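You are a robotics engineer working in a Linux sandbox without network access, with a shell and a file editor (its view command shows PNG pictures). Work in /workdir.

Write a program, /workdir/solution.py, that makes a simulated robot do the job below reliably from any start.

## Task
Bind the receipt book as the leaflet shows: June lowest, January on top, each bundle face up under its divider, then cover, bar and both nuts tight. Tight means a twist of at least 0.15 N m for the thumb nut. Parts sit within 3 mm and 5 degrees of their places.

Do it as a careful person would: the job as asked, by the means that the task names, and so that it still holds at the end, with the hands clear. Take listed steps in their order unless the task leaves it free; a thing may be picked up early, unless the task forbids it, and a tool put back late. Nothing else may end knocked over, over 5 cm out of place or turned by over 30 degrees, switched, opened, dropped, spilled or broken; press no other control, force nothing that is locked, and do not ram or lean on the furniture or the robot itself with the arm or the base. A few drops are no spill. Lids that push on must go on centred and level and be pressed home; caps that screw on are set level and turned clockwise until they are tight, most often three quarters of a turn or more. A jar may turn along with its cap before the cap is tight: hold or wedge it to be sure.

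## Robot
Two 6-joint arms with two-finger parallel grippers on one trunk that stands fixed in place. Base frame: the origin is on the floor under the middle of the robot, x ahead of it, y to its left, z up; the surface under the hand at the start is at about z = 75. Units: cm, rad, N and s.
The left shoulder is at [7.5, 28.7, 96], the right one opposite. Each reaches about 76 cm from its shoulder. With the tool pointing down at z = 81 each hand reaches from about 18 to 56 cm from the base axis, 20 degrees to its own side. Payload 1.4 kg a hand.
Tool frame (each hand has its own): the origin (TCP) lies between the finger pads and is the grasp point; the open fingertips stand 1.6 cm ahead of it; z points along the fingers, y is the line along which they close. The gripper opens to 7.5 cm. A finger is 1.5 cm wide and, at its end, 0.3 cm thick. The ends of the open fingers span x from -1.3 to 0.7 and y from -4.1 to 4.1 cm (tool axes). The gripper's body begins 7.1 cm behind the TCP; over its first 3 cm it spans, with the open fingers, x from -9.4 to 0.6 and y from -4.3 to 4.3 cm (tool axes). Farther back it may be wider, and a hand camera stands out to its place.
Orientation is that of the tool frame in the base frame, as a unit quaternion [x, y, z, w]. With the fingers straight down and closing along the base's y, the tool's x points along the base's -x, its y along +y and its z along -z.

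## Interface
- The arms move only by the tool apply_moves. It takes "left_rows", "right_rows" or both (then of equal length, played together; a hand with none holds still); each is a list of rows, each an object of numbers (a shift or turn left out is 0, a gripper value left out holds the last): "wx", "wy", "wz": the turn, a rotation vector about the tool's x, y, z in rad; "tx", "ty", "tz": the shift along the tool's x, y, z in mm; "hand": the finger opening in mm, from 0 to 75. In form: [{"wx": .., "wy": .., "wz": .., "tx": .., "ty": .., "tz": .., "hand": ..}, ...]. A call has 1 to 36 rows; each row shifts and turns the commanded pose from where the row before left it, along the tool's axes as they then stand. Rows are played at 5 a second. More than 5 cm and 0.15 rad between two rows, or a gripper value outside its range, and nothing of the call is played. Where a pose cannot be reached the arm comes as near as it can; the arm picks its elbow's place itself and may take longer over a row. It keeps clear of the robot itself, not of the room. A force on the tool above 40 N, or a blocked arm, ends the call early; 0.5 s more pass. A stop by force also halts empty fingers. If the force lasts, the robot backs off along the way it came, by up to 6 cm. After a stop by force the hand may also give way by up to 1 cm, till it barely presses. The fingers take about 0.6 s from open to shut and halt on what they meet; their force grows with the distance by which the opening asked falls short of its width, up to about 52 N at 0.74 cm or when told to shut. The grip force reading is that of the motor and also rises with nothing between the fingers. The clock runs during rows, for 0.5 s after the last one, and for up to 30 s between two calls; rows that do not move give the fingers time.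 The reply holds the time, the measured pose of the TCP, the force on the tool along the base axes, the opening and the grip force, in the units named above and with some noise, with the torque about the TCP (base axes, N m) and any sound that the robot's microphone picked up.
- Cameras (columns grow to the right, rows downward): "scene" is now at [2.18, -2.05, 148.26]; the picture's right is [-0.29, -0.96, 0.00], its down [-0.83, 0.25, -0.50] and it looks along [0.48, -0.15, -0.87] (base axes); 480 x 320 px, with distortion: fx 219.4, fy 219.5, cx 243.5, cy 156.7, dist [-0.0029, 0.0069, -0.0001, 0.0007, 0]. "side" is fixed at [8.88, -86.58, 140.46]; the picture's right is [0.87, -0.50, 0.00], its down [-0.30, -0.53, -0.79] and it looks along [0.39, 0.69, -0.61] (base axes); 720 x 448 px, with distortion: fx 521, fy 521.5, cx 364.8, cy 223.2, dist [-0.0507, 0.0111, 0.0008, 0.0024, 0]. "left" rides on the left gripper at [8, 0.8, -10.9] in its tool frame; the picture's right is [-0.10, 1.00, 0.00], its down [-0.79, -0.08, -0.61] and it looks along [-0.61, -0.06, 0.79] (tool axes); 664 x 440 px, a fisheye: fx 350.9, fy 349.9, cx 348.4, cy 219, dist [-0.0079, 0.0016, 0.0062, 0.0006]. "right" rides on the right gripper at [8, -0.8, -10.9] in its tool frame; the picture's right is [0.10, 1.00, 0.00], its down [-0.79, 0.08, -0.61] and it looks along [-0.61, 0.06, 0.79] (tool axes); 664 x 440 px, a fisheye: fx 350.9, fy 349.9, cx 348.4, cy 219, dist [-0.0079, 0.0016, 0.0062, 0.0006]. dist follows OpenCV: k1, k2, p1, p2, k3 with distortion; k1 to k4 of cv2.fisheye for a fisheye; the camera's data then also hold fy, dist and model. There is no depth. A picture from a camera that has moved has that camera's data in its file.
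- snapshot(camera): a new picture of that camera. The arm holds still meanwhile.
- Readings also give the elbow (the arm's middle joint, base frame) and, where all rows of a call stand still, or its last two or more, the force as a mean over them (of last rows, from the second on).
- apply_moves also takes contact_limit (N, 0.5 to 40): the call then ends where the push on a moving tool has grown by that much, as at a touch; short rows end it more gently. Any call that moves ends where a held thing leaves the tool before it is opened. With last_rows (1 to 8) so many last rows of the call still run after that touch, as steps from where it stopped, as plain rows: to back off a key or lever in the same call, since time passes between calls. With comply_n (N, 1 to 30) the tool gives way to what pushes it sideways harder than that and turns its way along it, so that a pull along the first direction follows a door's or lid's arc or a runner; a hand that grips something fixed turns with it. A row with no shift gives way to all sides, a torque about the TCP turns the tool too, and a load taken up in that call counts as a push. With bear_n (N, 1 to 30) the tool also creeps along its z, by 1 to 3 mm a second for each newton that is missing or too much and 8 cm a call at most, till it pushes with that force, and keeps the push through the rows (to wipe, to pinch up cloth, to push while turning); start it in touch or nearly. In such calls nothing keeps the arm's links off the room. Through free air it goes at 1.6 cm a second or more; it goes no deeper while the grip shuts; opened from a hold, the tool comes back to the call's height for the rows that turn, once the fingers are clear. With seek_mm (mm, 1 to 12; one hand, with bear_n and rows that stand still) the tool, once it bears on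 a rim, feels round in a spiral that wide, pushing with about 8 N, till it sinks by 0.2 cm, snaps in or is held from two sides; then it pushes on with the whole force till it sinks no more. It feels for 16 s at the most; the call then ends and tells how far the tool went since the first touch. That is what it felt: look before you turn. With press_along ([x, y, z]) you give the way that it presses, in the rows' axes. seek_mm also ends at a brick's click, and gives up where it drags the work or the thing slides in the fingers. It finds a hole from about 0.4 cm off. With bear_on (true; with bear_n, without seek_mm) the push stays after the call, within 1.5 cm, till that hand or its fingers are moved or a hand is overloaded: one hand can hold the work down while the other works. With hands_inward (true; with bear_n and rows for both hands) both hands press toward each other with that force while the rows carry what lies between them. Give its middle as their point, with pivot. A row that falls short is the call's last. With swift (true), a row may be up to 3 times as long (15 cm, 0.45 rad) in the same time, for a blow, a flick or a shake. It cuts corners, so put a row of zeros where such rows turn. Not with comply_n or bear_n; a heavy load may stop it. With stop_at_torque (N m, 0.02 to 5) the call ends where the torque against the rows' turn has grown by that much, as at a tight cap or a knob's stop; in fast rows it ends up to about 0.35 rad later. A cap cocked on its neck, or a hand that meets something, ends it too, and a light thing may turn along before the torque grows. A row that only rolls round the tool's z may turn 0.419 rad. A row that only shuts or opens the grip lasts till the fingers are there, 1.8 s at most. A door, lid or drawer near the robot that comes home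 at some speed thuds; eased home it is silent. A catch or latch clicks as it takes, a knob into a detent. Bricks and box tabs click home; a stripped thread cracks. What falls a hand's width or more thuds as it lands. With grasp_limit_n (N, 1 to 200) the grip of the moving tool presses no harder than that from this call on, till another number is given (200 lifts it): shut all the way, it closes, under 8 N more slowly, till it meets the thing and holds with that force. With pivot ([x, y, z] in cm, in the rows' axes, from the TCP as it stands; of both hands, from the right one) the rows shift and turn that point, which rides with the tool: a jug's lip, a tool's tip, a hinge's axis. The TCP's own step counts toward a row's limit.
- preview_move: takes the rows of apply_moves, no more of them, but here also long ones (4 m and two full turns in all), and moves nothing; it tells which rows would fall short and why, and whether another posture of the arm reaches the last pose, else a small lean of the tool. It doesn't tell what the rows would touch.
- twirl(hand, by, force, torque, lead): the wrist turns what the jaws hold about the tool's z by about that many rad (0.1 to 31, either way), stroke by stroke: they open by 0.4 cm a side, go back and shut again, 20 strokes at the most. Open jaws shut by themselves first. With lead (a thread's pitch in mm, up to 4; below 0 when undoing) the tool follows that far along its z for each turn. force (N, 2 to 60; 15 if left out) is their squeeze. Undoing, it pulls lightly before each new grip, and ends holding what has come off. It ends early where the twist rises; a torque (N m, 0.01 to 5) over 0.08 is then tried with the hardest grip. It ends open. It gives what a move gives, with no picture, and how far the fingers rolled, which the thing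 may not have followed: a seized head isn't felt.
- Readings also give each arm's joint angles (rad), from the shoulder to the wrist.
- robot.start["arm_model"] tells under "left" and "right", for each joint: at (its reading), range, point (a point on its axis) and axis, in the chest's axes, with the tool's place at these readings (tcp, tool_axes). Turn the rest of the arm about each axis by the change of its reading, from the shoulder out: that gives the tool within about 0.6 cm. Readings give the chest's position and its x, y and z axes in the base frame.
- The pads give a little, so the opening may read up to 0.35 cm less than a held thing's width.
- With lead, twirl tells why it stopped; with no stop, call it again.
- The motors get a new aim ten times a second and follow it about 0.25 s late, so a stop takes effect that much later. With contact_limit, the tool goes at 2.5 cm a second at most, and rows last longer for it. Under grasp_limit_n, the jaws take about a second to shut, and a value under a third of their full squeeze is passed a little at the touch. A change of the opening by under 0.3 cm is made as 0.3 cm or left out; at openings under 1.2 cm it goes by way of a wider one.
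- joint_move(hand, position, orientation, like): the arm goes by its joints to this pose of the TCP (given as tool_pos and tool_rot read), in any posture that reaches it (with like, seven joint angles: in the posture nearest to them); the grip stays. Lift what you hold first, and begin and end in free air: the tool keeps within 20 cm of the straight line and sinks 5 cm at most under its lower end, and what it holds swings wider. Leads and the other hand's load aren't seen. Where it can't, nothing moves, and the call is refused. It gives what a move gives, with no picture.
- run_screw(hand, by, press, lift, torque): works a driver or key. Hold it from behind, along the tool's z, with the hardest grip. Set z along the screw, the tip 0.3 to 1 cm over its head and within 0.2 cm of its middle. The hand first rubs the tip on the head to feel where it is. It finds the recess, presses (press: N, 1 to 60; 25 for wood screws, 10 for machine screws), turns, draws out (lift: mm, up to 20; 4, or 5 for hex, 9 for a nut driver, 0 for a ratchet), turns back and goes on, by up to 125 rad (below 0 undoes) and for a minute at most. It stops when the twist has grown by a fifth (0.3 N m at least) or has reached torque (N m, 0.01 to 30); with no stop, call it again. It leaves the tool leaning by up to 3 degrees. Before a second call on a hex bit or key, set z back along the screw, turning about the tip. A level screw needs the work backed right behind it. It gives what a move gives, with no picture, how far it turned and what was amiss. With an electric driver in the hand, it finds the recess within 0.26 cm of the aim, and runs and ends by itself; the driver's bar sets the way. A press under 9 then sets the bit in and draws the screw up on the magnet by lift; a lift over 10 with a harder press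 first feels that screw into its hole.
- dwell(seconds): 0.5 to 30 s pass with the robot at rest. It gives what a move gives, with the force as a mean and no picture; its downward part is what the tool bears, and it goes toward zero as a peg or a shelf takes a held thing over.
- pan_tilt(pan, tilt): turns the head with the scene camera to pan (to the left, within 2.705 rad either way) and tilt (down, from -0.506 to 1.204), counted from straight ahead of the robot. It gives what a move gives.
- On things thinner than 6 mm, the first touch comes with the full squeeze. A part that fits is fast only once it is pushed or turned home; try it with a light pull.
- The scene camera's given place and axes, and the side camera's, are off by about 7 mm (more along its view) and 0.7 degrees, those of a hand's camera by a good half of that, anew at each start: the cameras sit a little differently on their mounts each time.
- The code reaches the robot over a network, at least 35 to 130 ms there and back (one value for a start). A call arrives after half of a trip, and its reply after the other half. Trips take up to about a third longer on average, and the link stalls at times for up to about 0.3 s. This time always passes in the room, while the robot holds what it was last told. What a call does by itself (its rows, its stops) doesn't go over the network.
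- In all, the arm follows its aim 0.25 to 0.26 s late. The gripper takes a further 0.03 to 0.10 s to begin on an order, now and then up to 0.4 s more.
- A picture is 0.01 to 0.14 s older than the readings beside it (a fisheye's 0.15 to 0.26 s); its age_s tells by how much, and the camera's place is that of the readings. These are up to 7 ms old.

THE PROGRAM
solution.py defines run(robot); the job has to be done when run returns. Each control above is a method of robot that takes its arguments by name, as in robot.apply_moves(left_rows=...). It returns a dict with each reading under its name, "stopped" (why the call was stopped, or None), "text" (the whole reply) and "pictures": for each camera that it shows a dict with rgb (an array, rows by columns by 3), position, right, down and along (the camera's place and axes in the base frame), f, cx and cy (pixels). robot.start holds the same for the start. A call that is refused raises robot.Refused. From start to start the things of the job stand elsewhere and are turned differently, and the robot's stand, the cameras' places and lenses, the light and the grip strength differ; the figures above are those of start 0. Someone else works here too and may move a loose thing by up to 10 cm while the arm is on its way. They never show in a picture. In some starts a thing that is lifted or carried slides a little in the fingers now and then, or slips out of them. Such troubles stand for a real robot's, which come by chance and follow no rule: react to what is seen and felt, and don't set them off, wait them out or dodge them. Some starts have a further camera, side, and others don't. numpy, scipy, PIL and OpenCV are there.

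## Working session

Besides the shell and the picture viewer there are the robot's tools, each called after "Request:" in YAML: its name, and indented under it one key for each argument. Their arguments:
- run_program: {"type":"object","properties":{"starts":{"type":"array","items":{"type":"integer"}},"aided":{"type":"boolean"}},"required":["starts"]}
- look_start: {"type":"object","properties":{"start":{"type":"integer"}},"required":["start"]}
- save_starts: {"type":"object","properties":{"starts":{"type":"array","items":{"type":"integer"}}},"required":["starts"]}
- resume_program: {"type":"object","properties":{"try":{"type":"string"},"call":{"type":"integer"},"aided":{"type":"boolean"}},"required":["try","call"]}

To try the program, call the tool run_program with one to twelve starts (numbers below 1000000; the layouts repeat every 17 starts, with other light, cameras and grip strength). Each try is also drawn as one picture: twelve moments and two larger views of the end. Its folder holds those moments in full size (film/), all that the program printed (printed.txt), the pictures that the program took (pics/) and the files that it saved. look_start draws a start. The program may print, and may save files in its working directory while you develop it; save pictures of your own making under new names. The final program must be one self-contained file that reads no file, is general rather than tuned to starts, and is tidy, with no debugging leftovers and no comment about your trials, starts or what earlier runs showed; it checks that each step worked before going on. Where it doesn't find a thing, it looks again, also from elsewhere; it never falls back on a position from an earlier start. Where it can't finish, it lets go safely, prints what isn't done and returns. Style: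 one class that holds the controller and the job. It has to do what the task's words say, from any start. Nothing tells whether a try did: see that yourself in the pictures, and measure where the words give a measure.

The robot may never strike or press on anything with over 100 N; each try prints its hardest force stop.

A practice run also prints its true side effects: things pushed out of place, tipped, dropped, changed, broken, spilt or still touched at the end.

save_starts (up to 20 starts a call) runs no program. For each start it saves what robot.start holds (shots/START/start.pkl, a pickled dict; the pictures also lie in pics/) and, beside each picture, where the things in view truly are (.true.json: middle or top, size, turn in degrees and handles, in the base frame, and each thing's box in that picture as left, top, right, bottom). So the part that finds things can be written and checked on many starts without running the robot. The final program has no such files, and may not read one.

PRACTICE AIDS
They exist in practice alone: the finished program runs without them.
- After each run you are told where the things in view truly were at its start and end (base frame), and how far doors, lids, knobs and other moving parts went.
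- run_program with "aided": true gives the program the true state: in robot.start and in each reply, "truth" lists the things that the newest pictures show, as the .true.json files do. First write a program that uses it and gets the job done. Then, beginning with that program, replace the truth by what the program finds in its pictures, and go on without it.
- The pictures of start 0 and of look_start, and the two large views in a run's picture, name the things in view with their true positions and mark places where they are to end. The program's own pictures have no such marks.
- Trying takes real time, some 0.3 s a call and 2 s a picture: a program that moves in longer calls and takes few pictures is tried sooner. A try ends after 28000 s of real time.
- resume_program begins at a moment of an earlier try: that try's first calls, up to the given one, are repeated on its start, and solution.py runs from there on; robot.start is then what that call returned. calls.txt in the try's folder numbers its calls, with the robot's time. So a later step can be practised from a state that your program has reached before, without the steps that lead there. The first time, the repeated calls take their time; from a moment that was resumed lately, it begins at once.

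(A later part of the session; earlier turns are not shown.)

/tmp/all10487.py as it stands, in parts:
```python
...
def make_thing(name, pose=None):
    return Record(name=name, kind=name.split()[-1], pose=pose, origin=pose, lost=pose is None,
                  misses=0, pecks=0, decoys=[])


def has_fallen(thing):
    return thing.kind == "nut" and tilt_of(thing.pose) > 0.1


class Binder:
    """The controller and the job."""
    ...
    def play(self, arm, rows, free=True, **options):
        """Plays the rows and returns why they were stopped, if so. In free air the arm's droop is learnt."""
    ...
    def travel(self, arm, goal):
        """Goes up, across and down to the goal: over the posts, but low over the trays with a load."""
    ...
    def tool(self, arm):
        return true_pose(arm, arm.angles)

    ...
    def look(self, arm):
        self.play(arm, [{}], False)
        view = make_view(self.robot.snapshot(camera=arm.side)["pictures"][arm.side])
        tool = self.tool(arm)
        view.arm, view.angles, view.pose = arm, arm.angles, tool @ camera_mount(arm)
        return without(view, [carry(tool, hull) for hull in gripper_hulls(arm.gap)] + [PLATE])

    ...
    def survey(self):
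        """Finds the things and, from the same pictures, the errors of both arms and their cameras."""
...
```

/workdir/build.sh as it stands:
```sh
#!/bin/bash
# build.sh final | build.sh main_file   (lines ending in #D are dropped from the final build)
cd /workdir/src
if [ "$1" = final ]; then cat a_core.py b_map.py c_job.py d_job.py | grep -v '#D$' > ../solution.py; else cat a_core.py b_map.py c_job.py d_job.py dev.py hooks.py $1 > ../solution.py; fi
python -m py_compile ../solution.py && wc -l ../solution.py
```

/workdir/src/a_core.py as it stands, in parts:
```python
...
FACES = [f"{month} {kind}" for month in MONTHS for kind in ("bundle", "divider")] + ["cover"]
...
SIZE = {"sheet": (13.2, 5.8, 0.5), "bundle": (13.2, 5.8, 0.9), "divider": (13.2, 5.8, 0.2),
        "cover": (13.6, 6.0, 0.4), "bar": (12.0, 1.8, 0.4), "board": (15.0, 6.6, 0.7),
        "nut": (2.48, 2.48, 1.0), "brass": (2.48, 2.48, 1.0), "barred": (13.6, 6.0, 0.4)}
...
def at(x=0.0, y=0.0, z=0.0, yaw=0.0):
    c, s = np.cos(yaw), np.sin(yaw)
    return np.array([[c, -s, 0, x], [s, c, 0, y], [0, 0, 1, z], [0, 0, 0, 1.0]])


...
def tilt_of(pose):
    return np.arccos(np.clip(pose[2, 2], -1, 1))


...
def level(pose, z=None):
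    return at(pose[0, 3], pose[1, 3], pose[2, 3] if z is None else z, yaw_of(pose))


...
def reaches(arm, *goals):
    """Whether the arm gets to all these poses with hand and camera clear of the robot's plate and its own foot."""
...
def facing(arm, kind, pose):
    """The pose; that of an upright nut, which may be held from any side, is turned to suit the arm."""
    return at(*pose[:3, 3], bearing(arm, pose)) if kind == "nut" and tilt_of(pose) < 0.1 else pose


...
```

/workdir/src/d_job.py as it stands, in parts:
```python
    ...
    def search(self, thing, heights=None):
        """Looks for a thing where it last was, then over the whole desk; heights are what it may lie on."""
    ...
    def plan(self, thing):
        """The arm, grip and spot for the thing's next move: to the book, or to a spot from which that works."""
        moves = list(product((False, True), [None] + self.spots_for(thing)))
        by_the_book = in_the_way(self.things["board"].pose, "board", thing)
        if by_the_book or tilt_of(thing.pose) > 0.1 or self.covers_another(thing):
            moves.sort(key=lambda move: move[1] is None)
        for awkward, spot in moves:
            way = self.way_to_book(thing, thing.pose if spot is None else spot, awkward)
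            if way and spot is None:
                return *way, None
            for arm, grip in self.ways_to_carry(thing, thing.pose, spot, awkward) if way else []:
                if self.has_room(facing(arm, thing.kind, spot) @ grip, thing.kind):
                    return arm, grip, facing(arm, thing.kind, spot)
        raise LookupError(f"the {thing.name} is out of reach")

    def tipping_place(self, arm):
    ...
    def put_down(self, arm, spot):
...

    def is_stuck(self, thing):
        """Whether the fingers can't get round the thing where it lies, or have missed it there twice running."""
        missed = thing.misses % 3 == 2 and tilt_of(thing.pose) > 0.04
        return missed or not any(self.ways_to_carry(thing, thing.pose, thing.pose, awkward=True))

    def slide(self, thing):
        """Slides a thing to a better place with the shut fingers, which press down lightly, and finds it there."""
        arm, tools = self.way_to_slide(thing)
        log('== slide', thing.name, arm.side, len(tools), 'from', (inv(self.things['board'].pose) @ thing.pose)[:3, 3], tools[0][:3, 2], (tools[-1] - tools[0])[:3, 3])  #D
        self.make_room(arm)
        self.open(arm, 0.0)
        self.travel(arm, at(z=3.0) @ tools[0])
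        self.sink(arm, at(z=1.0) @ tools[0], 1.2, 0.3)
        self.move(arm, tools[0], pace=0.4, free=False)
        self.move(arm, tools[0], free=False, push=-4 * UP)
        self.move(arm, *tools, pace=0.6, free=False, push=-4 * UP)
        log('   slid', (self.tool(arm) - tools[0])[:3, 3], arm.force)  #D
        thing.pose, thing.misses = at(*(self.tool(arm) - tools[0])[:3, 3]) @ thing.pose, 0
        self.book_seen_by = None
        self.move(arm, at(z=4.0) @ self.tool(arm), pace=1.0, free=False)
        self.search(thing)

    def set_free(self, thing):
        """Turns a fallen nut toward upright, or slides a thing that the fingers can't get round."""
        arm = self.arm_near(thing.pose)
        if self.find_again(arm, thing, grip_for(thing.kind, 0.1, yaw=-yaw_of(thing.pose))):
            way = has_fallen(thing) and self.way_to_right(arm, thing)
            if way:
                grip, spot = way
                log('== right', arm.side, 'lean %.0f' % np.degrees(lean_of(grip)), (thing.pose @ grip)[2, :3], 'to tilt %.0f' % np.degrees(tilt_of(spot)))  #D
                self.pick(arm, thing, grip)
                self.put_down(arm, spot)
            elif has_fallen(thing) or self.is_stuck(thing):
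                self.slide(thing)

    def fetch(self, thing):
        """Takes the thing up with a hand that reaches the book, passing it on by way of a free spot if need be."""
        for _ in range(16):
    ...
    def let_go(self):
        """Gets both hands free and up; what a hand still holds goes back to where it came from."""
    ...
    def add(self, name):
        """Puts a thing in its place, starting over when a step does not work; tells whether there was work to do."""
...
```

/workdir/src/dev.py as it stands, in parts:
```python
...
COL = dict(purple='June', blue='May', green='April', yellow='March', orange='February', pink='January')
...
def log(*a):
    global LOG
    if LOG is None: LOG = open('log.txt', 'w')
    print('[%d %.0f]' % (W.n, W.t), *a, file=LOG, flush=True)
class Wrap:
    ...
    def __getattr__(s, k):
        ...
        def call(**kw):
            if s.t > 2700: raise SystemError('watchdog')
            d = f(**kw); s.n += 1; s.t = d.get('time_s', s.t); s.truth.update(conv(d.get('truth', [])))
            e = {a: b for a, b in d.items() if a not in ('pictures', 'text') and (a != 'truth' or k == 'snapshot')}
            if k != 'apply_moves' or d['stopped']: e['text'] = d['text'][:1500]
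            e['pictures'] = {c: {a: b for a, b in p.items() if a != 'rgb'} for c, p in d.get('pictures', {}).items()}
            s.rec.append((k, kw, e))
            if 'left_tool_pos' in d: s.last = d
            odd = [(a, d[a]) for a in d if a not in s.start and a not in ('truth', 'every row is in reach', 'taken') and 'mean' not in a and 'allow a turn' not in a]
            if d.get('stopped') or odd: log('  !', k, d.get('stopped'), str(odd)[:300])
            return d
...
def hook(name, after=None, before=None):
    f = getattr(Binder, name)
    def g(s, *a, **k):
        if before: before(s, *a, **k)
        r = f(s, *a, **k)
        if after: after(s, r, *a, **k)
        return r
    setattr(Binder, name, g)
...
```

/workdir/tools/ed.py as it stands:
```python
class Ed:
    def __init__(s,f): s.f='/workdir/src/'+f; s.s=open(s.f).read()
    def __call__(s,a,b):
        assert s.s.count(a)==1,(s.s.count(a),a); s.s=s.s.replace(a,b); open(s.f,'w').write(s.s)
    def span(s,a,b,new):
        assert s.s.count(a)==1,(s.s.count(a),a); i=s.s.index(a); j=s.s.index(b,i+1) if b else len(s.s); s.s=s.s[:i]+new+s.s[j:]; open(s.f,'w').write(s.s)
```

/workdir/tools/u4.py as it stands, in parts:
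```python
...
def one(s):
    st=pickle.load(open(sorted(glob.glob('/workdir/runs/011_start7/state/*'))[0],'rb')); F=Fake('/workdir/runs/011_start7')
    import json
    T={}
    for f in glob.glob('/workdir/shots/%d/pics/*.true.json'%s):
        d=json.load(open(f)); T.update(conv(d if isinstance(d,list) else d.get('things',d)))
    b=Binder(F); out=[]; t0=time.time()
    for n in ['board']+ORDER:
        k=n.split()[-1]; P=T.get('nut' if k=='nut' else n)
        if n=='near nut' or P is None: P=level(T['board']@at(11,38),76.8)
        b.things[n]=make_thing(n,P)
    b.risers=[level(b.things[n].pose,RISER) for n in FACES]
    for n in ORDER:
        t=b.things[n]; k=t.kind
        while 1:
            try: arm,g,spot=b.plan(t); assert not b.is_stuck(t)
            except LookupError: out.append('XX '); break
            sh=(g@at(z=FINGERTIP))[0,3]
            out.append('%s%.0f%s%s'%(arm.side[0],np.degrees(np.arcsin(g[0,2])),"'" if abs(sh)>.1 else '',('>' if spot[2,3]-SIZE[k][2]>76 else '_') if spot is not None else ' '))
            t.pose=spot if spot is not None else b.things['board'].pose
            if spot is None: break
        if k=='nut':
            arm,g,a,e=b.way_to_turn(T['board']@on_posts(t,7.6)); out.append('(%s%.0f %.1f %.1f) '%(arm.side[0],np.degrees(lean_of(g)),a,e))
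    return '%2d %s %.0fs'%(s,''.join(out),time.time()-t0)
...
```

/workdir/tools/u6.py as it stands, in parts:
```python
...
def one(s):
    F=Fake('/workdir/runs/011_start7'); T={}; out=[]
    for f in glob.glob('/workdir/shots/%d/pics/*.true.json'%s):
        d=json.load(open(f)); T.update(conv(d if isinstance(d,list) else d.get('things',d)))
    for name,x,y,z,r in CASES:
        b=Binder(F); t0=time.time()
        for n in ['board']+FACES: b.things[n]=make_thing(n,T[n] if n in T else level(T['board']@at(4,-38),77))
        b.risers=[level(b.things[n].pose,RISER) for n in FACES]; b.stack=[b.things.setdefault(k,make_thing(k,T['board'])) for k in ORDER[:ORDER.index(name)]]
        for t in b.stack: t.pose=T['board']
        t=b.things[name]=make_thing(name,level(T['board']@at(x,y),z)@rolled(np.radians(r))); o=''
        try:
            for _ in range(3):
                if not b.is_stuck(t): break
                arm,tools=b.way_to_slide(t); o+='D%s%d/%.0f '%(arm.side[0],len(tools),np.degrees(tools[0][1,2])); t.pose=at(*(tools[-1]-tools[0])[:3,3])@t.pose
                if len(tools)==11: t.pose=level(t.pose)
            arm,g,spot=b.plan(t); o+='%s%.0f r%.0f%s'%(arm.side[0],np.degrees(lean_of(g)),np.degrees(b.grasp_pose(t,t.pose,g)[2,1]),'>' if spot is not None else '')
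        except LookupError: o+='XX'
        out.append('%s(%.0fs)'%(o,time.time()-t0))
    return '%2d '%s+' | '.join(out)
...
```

```bash
cd /workdir/tools; export OMP_NUM_THREADS=1; python u4.py > /tmp/u4_new.txt; diff <(sed 's/ [0-9]*s$//' /tmp/u4_old.txt) <(sed 's/ [0-9]*s$//' /tmp/u4_new.txt) && echo same; sed -i "s/o+='D%s%d\/%.0f '%(arm.side\[0\],len(tools)/o+='DP'[int(tools[0][0,3]>t.pose[0,3]+5)]+'%s%d\/%.0f '%(arm.side[0],len(tools)/; s/if len(tools)==11: t.pose=level(t.pose)/if len(tools)==14: t.pose=level(t.pose)/; s/'>' if spot is not None else '')/'>' if spot is not None else '')+'s%.0f'%(g@at(z=1.5))[0,3]/" u6.py; timeout 500 python u6.py
```

```text
same
 0 r20 r0>s-5(0s) | r20 r-8>s-3(2s) | Pl12/-17 l20 r8>s-2(2s) | r32 r-13>s-3(2s) | Pr12/0 r12 r10>s0(1s) | Pr12/0 r8 r1>s-5(2s) | Dl14/-17 r12 r0s0(1s) | Pr12/17 r0 r0>s-3(2s) | Pr12/17 r12 r0s0(0s) | r24 r17>s0(1s) | r16 r-4>s-5(2s) | Dl14/-30 r20 r0s0(0s) | l32 r0>s0(1s) | r12 r16>s0(1s) | l20 r-17>s-5(2s)
 2 Pl12/-17 r12 r0>s-3(1s) | r12 r-8>s-3(1s) | Pl12/-17 l8 r8>s-3(2s) | r32 r-13>s-3(2s) | Pl12/0 l12 r17>s0(0s) | Pr12/0 r-10 r1>s-5(2s) | Pl12/-17 r8 r8>s-3(2s) | Pr12/0 r0 r0>s-3(2s) | Pr12/17 r4 r0s0(2s) | l8 r17>s-3(1s) | r12 r-4>s-5(2s) | r-5 r0>s0(1s) | r-5 r0s0(0s) | r12 r16>s0(1s) | l12 r-17>s5(2s)
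 7 Pl12/-17 Dl14/0 r8 r0s2(1s) | r4 r-8>s-5(1s) | Pl12/-17 Dl14/0 l8 r0s2(2s) | r8 r-17>s-5(1s) | Pl12/0 l12 r17>s2(2s) | Pr12/17 Dl14/0 r4 r0s2(3s) | Pl12/-30 Dl14/0 r8 r0s2(2s) | Pr12/17 Dl14/0 r4 r0s1(2s) | Pr12/30 r4 r0s1(2s) | l8 r17>s-3(2s) | r0 r-4>s-5(2s) | l28 r0>s0(2s) | r-10 r0s0(0s) | r12 r16s0(4s) | Dl3/0 l12 r-17>s0(1s)
 8 XX(1s) | r4 r-8>s-5(1s) | Pl12/-17 l8 r8>s0(0s) | XX(2s) | Pl12/0 l8 r10>s0(0s) | Pl12/0 r-10 r1>s-5(1s) | Pl12/-17 l8 r2>s-2(1s) | Pr12/0 r0 r0>s-3(2s) | Pr12/17 l4 r0s0(1s) | l8 r17>s-3(1s) | r12 r-4>s-5(2s) | l32 r0s0(1s) | l-10 r0s0(0s) | r4 r16>s-2(1s) | Dl3/0 l12 r-17>s0(1s)
13 Pl12/-17 r12 r0s0(0s) | l12 r-8>s-3(1s) | Pl12/-17 r8 r8>s-2(2s) | r32 r-13>s-3(1s) | Pl12/0 r8 r10>s0(0s) | Pr12/0 r4 r1>s-5(2s) | Pl12/-17 l4 r16>s0(1s) | Pr12/0 l0 r0>s-3(1s) | Pr12/17 r12 r0s1(0s) | l24 r17>s0(1s) | r12 r-4>s-5(2s) | l28 r0>s0(1s) | l-10 r0>s0(1s) | r16 r16>s0(1s) | l12 r-17>s-5(2s)
16 Pl12/-17 l8 r0>s-3(1s) | r4 r-8>s-5(1s) | Pl12/-17 l8 r8>s-3(2s) | XX(2s) | Pl12/0 l8 r10>s0(0s) | Pr12/0 r4 r1>s-5(1s) | Pl12/-17 l8 r2>s-3(1s) | Pr12/17 r0 r0>s-3(2s) | Pr12/17 l8 r0s0(0s) | l24 r17>s0(1s) | r12 r-4>s-5(2s) | l32 r0>s0(1s) | l-5 r0>s0(1s) | r16 r16>s0(1s) | Dl3/0 l12 r-17>s0(1s)
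```

```bash
cd /workdir/tools; cat > e22.py <<'E'
from ed import Ed
d=Ed('d_job.py')
d('''                    return arm, grip, facing(arm, thing.kind, spot)
        raise LookupError(f"the {thing.name} is out of reach")
''','''                    return arm, grip, facing(arm, thing.kind, spot)
        return None
''')
d('''        """The arm, grip and spot for the thing's next move: to the book, or to a spot from which that works."""
''','''        """The arm, grip and spot for the thing's next move: to the book, or to a spot from which that works.

        There is none for a fallen nut, nor where the fingers can't get round the thing or have missed it twice running.
        """
        if has_fallen(thing) or thing.misses % 3 == 2 and tilt_of(thing.pose) > 0.04:
            return None
''')
d.span('    def is_stuck(self, thing):','    def slide(self','')
d("elif has_fallen(thing) or self.is_stuck(thing):","elif not self.plan(thing):")
d('''            if has_fallen(thing) or self.is_stuck(thing):
                self.set_free(thing)
                continue
            arm, grip, spot = self.plan(thing)
''','''            move = self.plan(thing)
            if not move:
                self.set_free(thing)
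                continue
            arm, grip, spot = move
''')
E
python e22.py; sed -i 's/if not b.is_stuck(t): break/if b.plan(t): break/; s/except LookupError/except (LookupError,TypeError)/' u6.py; sed -i 's/; assert not b.is_stuck(t)//; s/except LookupError/except TypeError/' u4.py
cat > ../src/m_fall.py <<'E'
def main(W):
    rng = np.random.default_rng(int(1000 * sum(W.start['left_force'] + W.start['right_tool_pos']) ** 2) % 100000 + SEED)
    s = Binder(W); lay = Binder.lay_on_stack; todo = {}
    def lay2(s, arm):
        t = arm.holds
        if todo[t.name]:
            todo[t.name] -= 1; book = s.things['board'].pose
            for _ in range(20):
                y = rng.uniform(4.5, 11.5) if rng.random() < .8 else rng.uniform(1, 4.5) if rng.random() < .5 else rng.uniform(12, 20)
                goal = level(book @ at(rng.uniform(-9, 3), y * (1 if rng.random() < (.85 if t.kind == 'bundle' else .15) else -1), 0, rng.normal(0, .05)), 86.3) @ arm.grip
                if reaches(arm, goal): break
            s.travel(arm, goal); s.play(arm, [{'hand': 10 * SIZE[t.kind][1] + 9}, {}, {}, {}], False)
            s.look(arm); log('DROP', t.name, 0, 'hand', (inv(book) @ s.tool(arm))[:3, 3], 'true', raw(t.name))
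            raise RuntimeError('injected')
        if t.kind == 'bar': s.put_down(arm, home)
        else: lay(s, arm)
    Binder.lay_on_stack = lay2
    s.survey()
    names = FACES[:]; names.insert(int(rng.integers(1, 6)), 'bar')
    for name in names:
        if W.t > 1350: break
        todo[name] = 1 + (name == 'bar' or rng.random() < .4)
        try:
            if name == 'bar': t = s.things[name] = make_thing(name); s.search(t); home = level(t.pose, 77.1)
            s.add(name)
        except (RuntimeError, LookupError) as e:
            log('FAILED', name, e); s.let_go()
    log('END')
def raw(name):
    key = name.split()[-1]; col = [c for c, m in COL.items() if m in name]
    return [(q['centre'], q['yaw'], q['tilt']) for q in W.rec[-1][2].get('truth', []) if key in q['name'] and (not col or col[0] in q['name'])]
hook('search', lambda s, r, t, *a: log('     is', raw(t.name)))
SEED = 0; LIMIT = 1650
E
sed -i 's/if s.t > 2700:/if s.t > globals().get("LIMIT", 2700):/' ../src/dev.py; OMP_NUM_THREADS=1 timeout 550 python u6.py | cut -c1-200; cd ..; ./build.sh m_fall.py
```

```text
 0 r20 r0>s-5(0s) | r20 r-8>s-3(2s) | Pl12/-17 l20 r8>s-2(4s) | r32 r-13>s-3(3s) | Pr12/0 r12 r10>s0(3s) | Pr12/0 r8 r1>s-5(5s) | Dl14/-17 r12 r0s0(2s) | Pr12/17 r0 r0>s-3(6s) | Pr12/17 r12 r0s0(3s) |
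 2 Pl12/-17 r12 r0>s-3(2s) | r12 r-8>s-3(2s) | Pl12/-17 l8 r8>s-3(4s) | r32 r-13>s-3(2s) | Pl12/0 l12 r17>s0(2s) | Pr12/0 r-10 r1>s-5(5s) | Pl12/-17 r8 r8>s-3(4s) | Pr12/0 r0 r0>s-3(5s) | Pr12/17 r4 r
 7 Pl12/-17 Dl14/0 r8 r0s2(2s) | r4 r-8>s-5(2s) | Pl12/-17 Dl14/0 l8 r0s2(7s) | r8 r-17>s-5(2s) | Pl12/0 l12 r17>s2(5s) | Pr12/17 Dl14/0 r4 r0s2(6s) | Pl12/-30 Dl14/0 r8 r0s2(5s) | Pr12/17 Dl14/0 r4 r
 8 Pl12/-17 l12 r0s0(0s) | r4 r-8>s-5(1s) | Pl12/-17 l8 r8>s0(2s) | Pr12/0 r4 r-13>s-2(3s) | Pl12/0 l8 r10>s0(2s) | Pl12/0 r-10 r1>s-5(1s) | Pl12/-17 l8 r2>s-2(3s) | Pr12/0 r0 r0>s-3(5s) | Pr12/17 l4 
13 Pl12/-17 r12 r0s0(0s) | l12 r-8>s-3(2s) | Pl12/-17 r8 r8>s-2(4s) | r32 r-13>s-3(2s) | Pl12/0 r8 r10>s0(2s) | Pr12/0 r4 r1>s-5(3s) | Pl12/-17 l4 r16>s0(3s) | Pr12/0 l0 r0>s-3(3s) | Pr12/17 r12 r0s1(
16 Pl12/-17 l8 r0>s-3(2s) | r4 r-8>s-5(1s) | Pl12/-17 l8 r8>s-3(3s) | Pl12/0 r4 r-13>s-2(4s) | Pl12/0 l8 r10>s0(2s) | Pr12/0 r4 r1>s-5(1s) | Pl12/-17 l8 r2>s-3(2s) | Pr12/17 r0 r0>s-3(4s) | Pr12/17 l8
1729 ../solution.py
```

```bash
cd /workdir; cp -r src bak/src_ctx9_1
```

```text
(no output)
```

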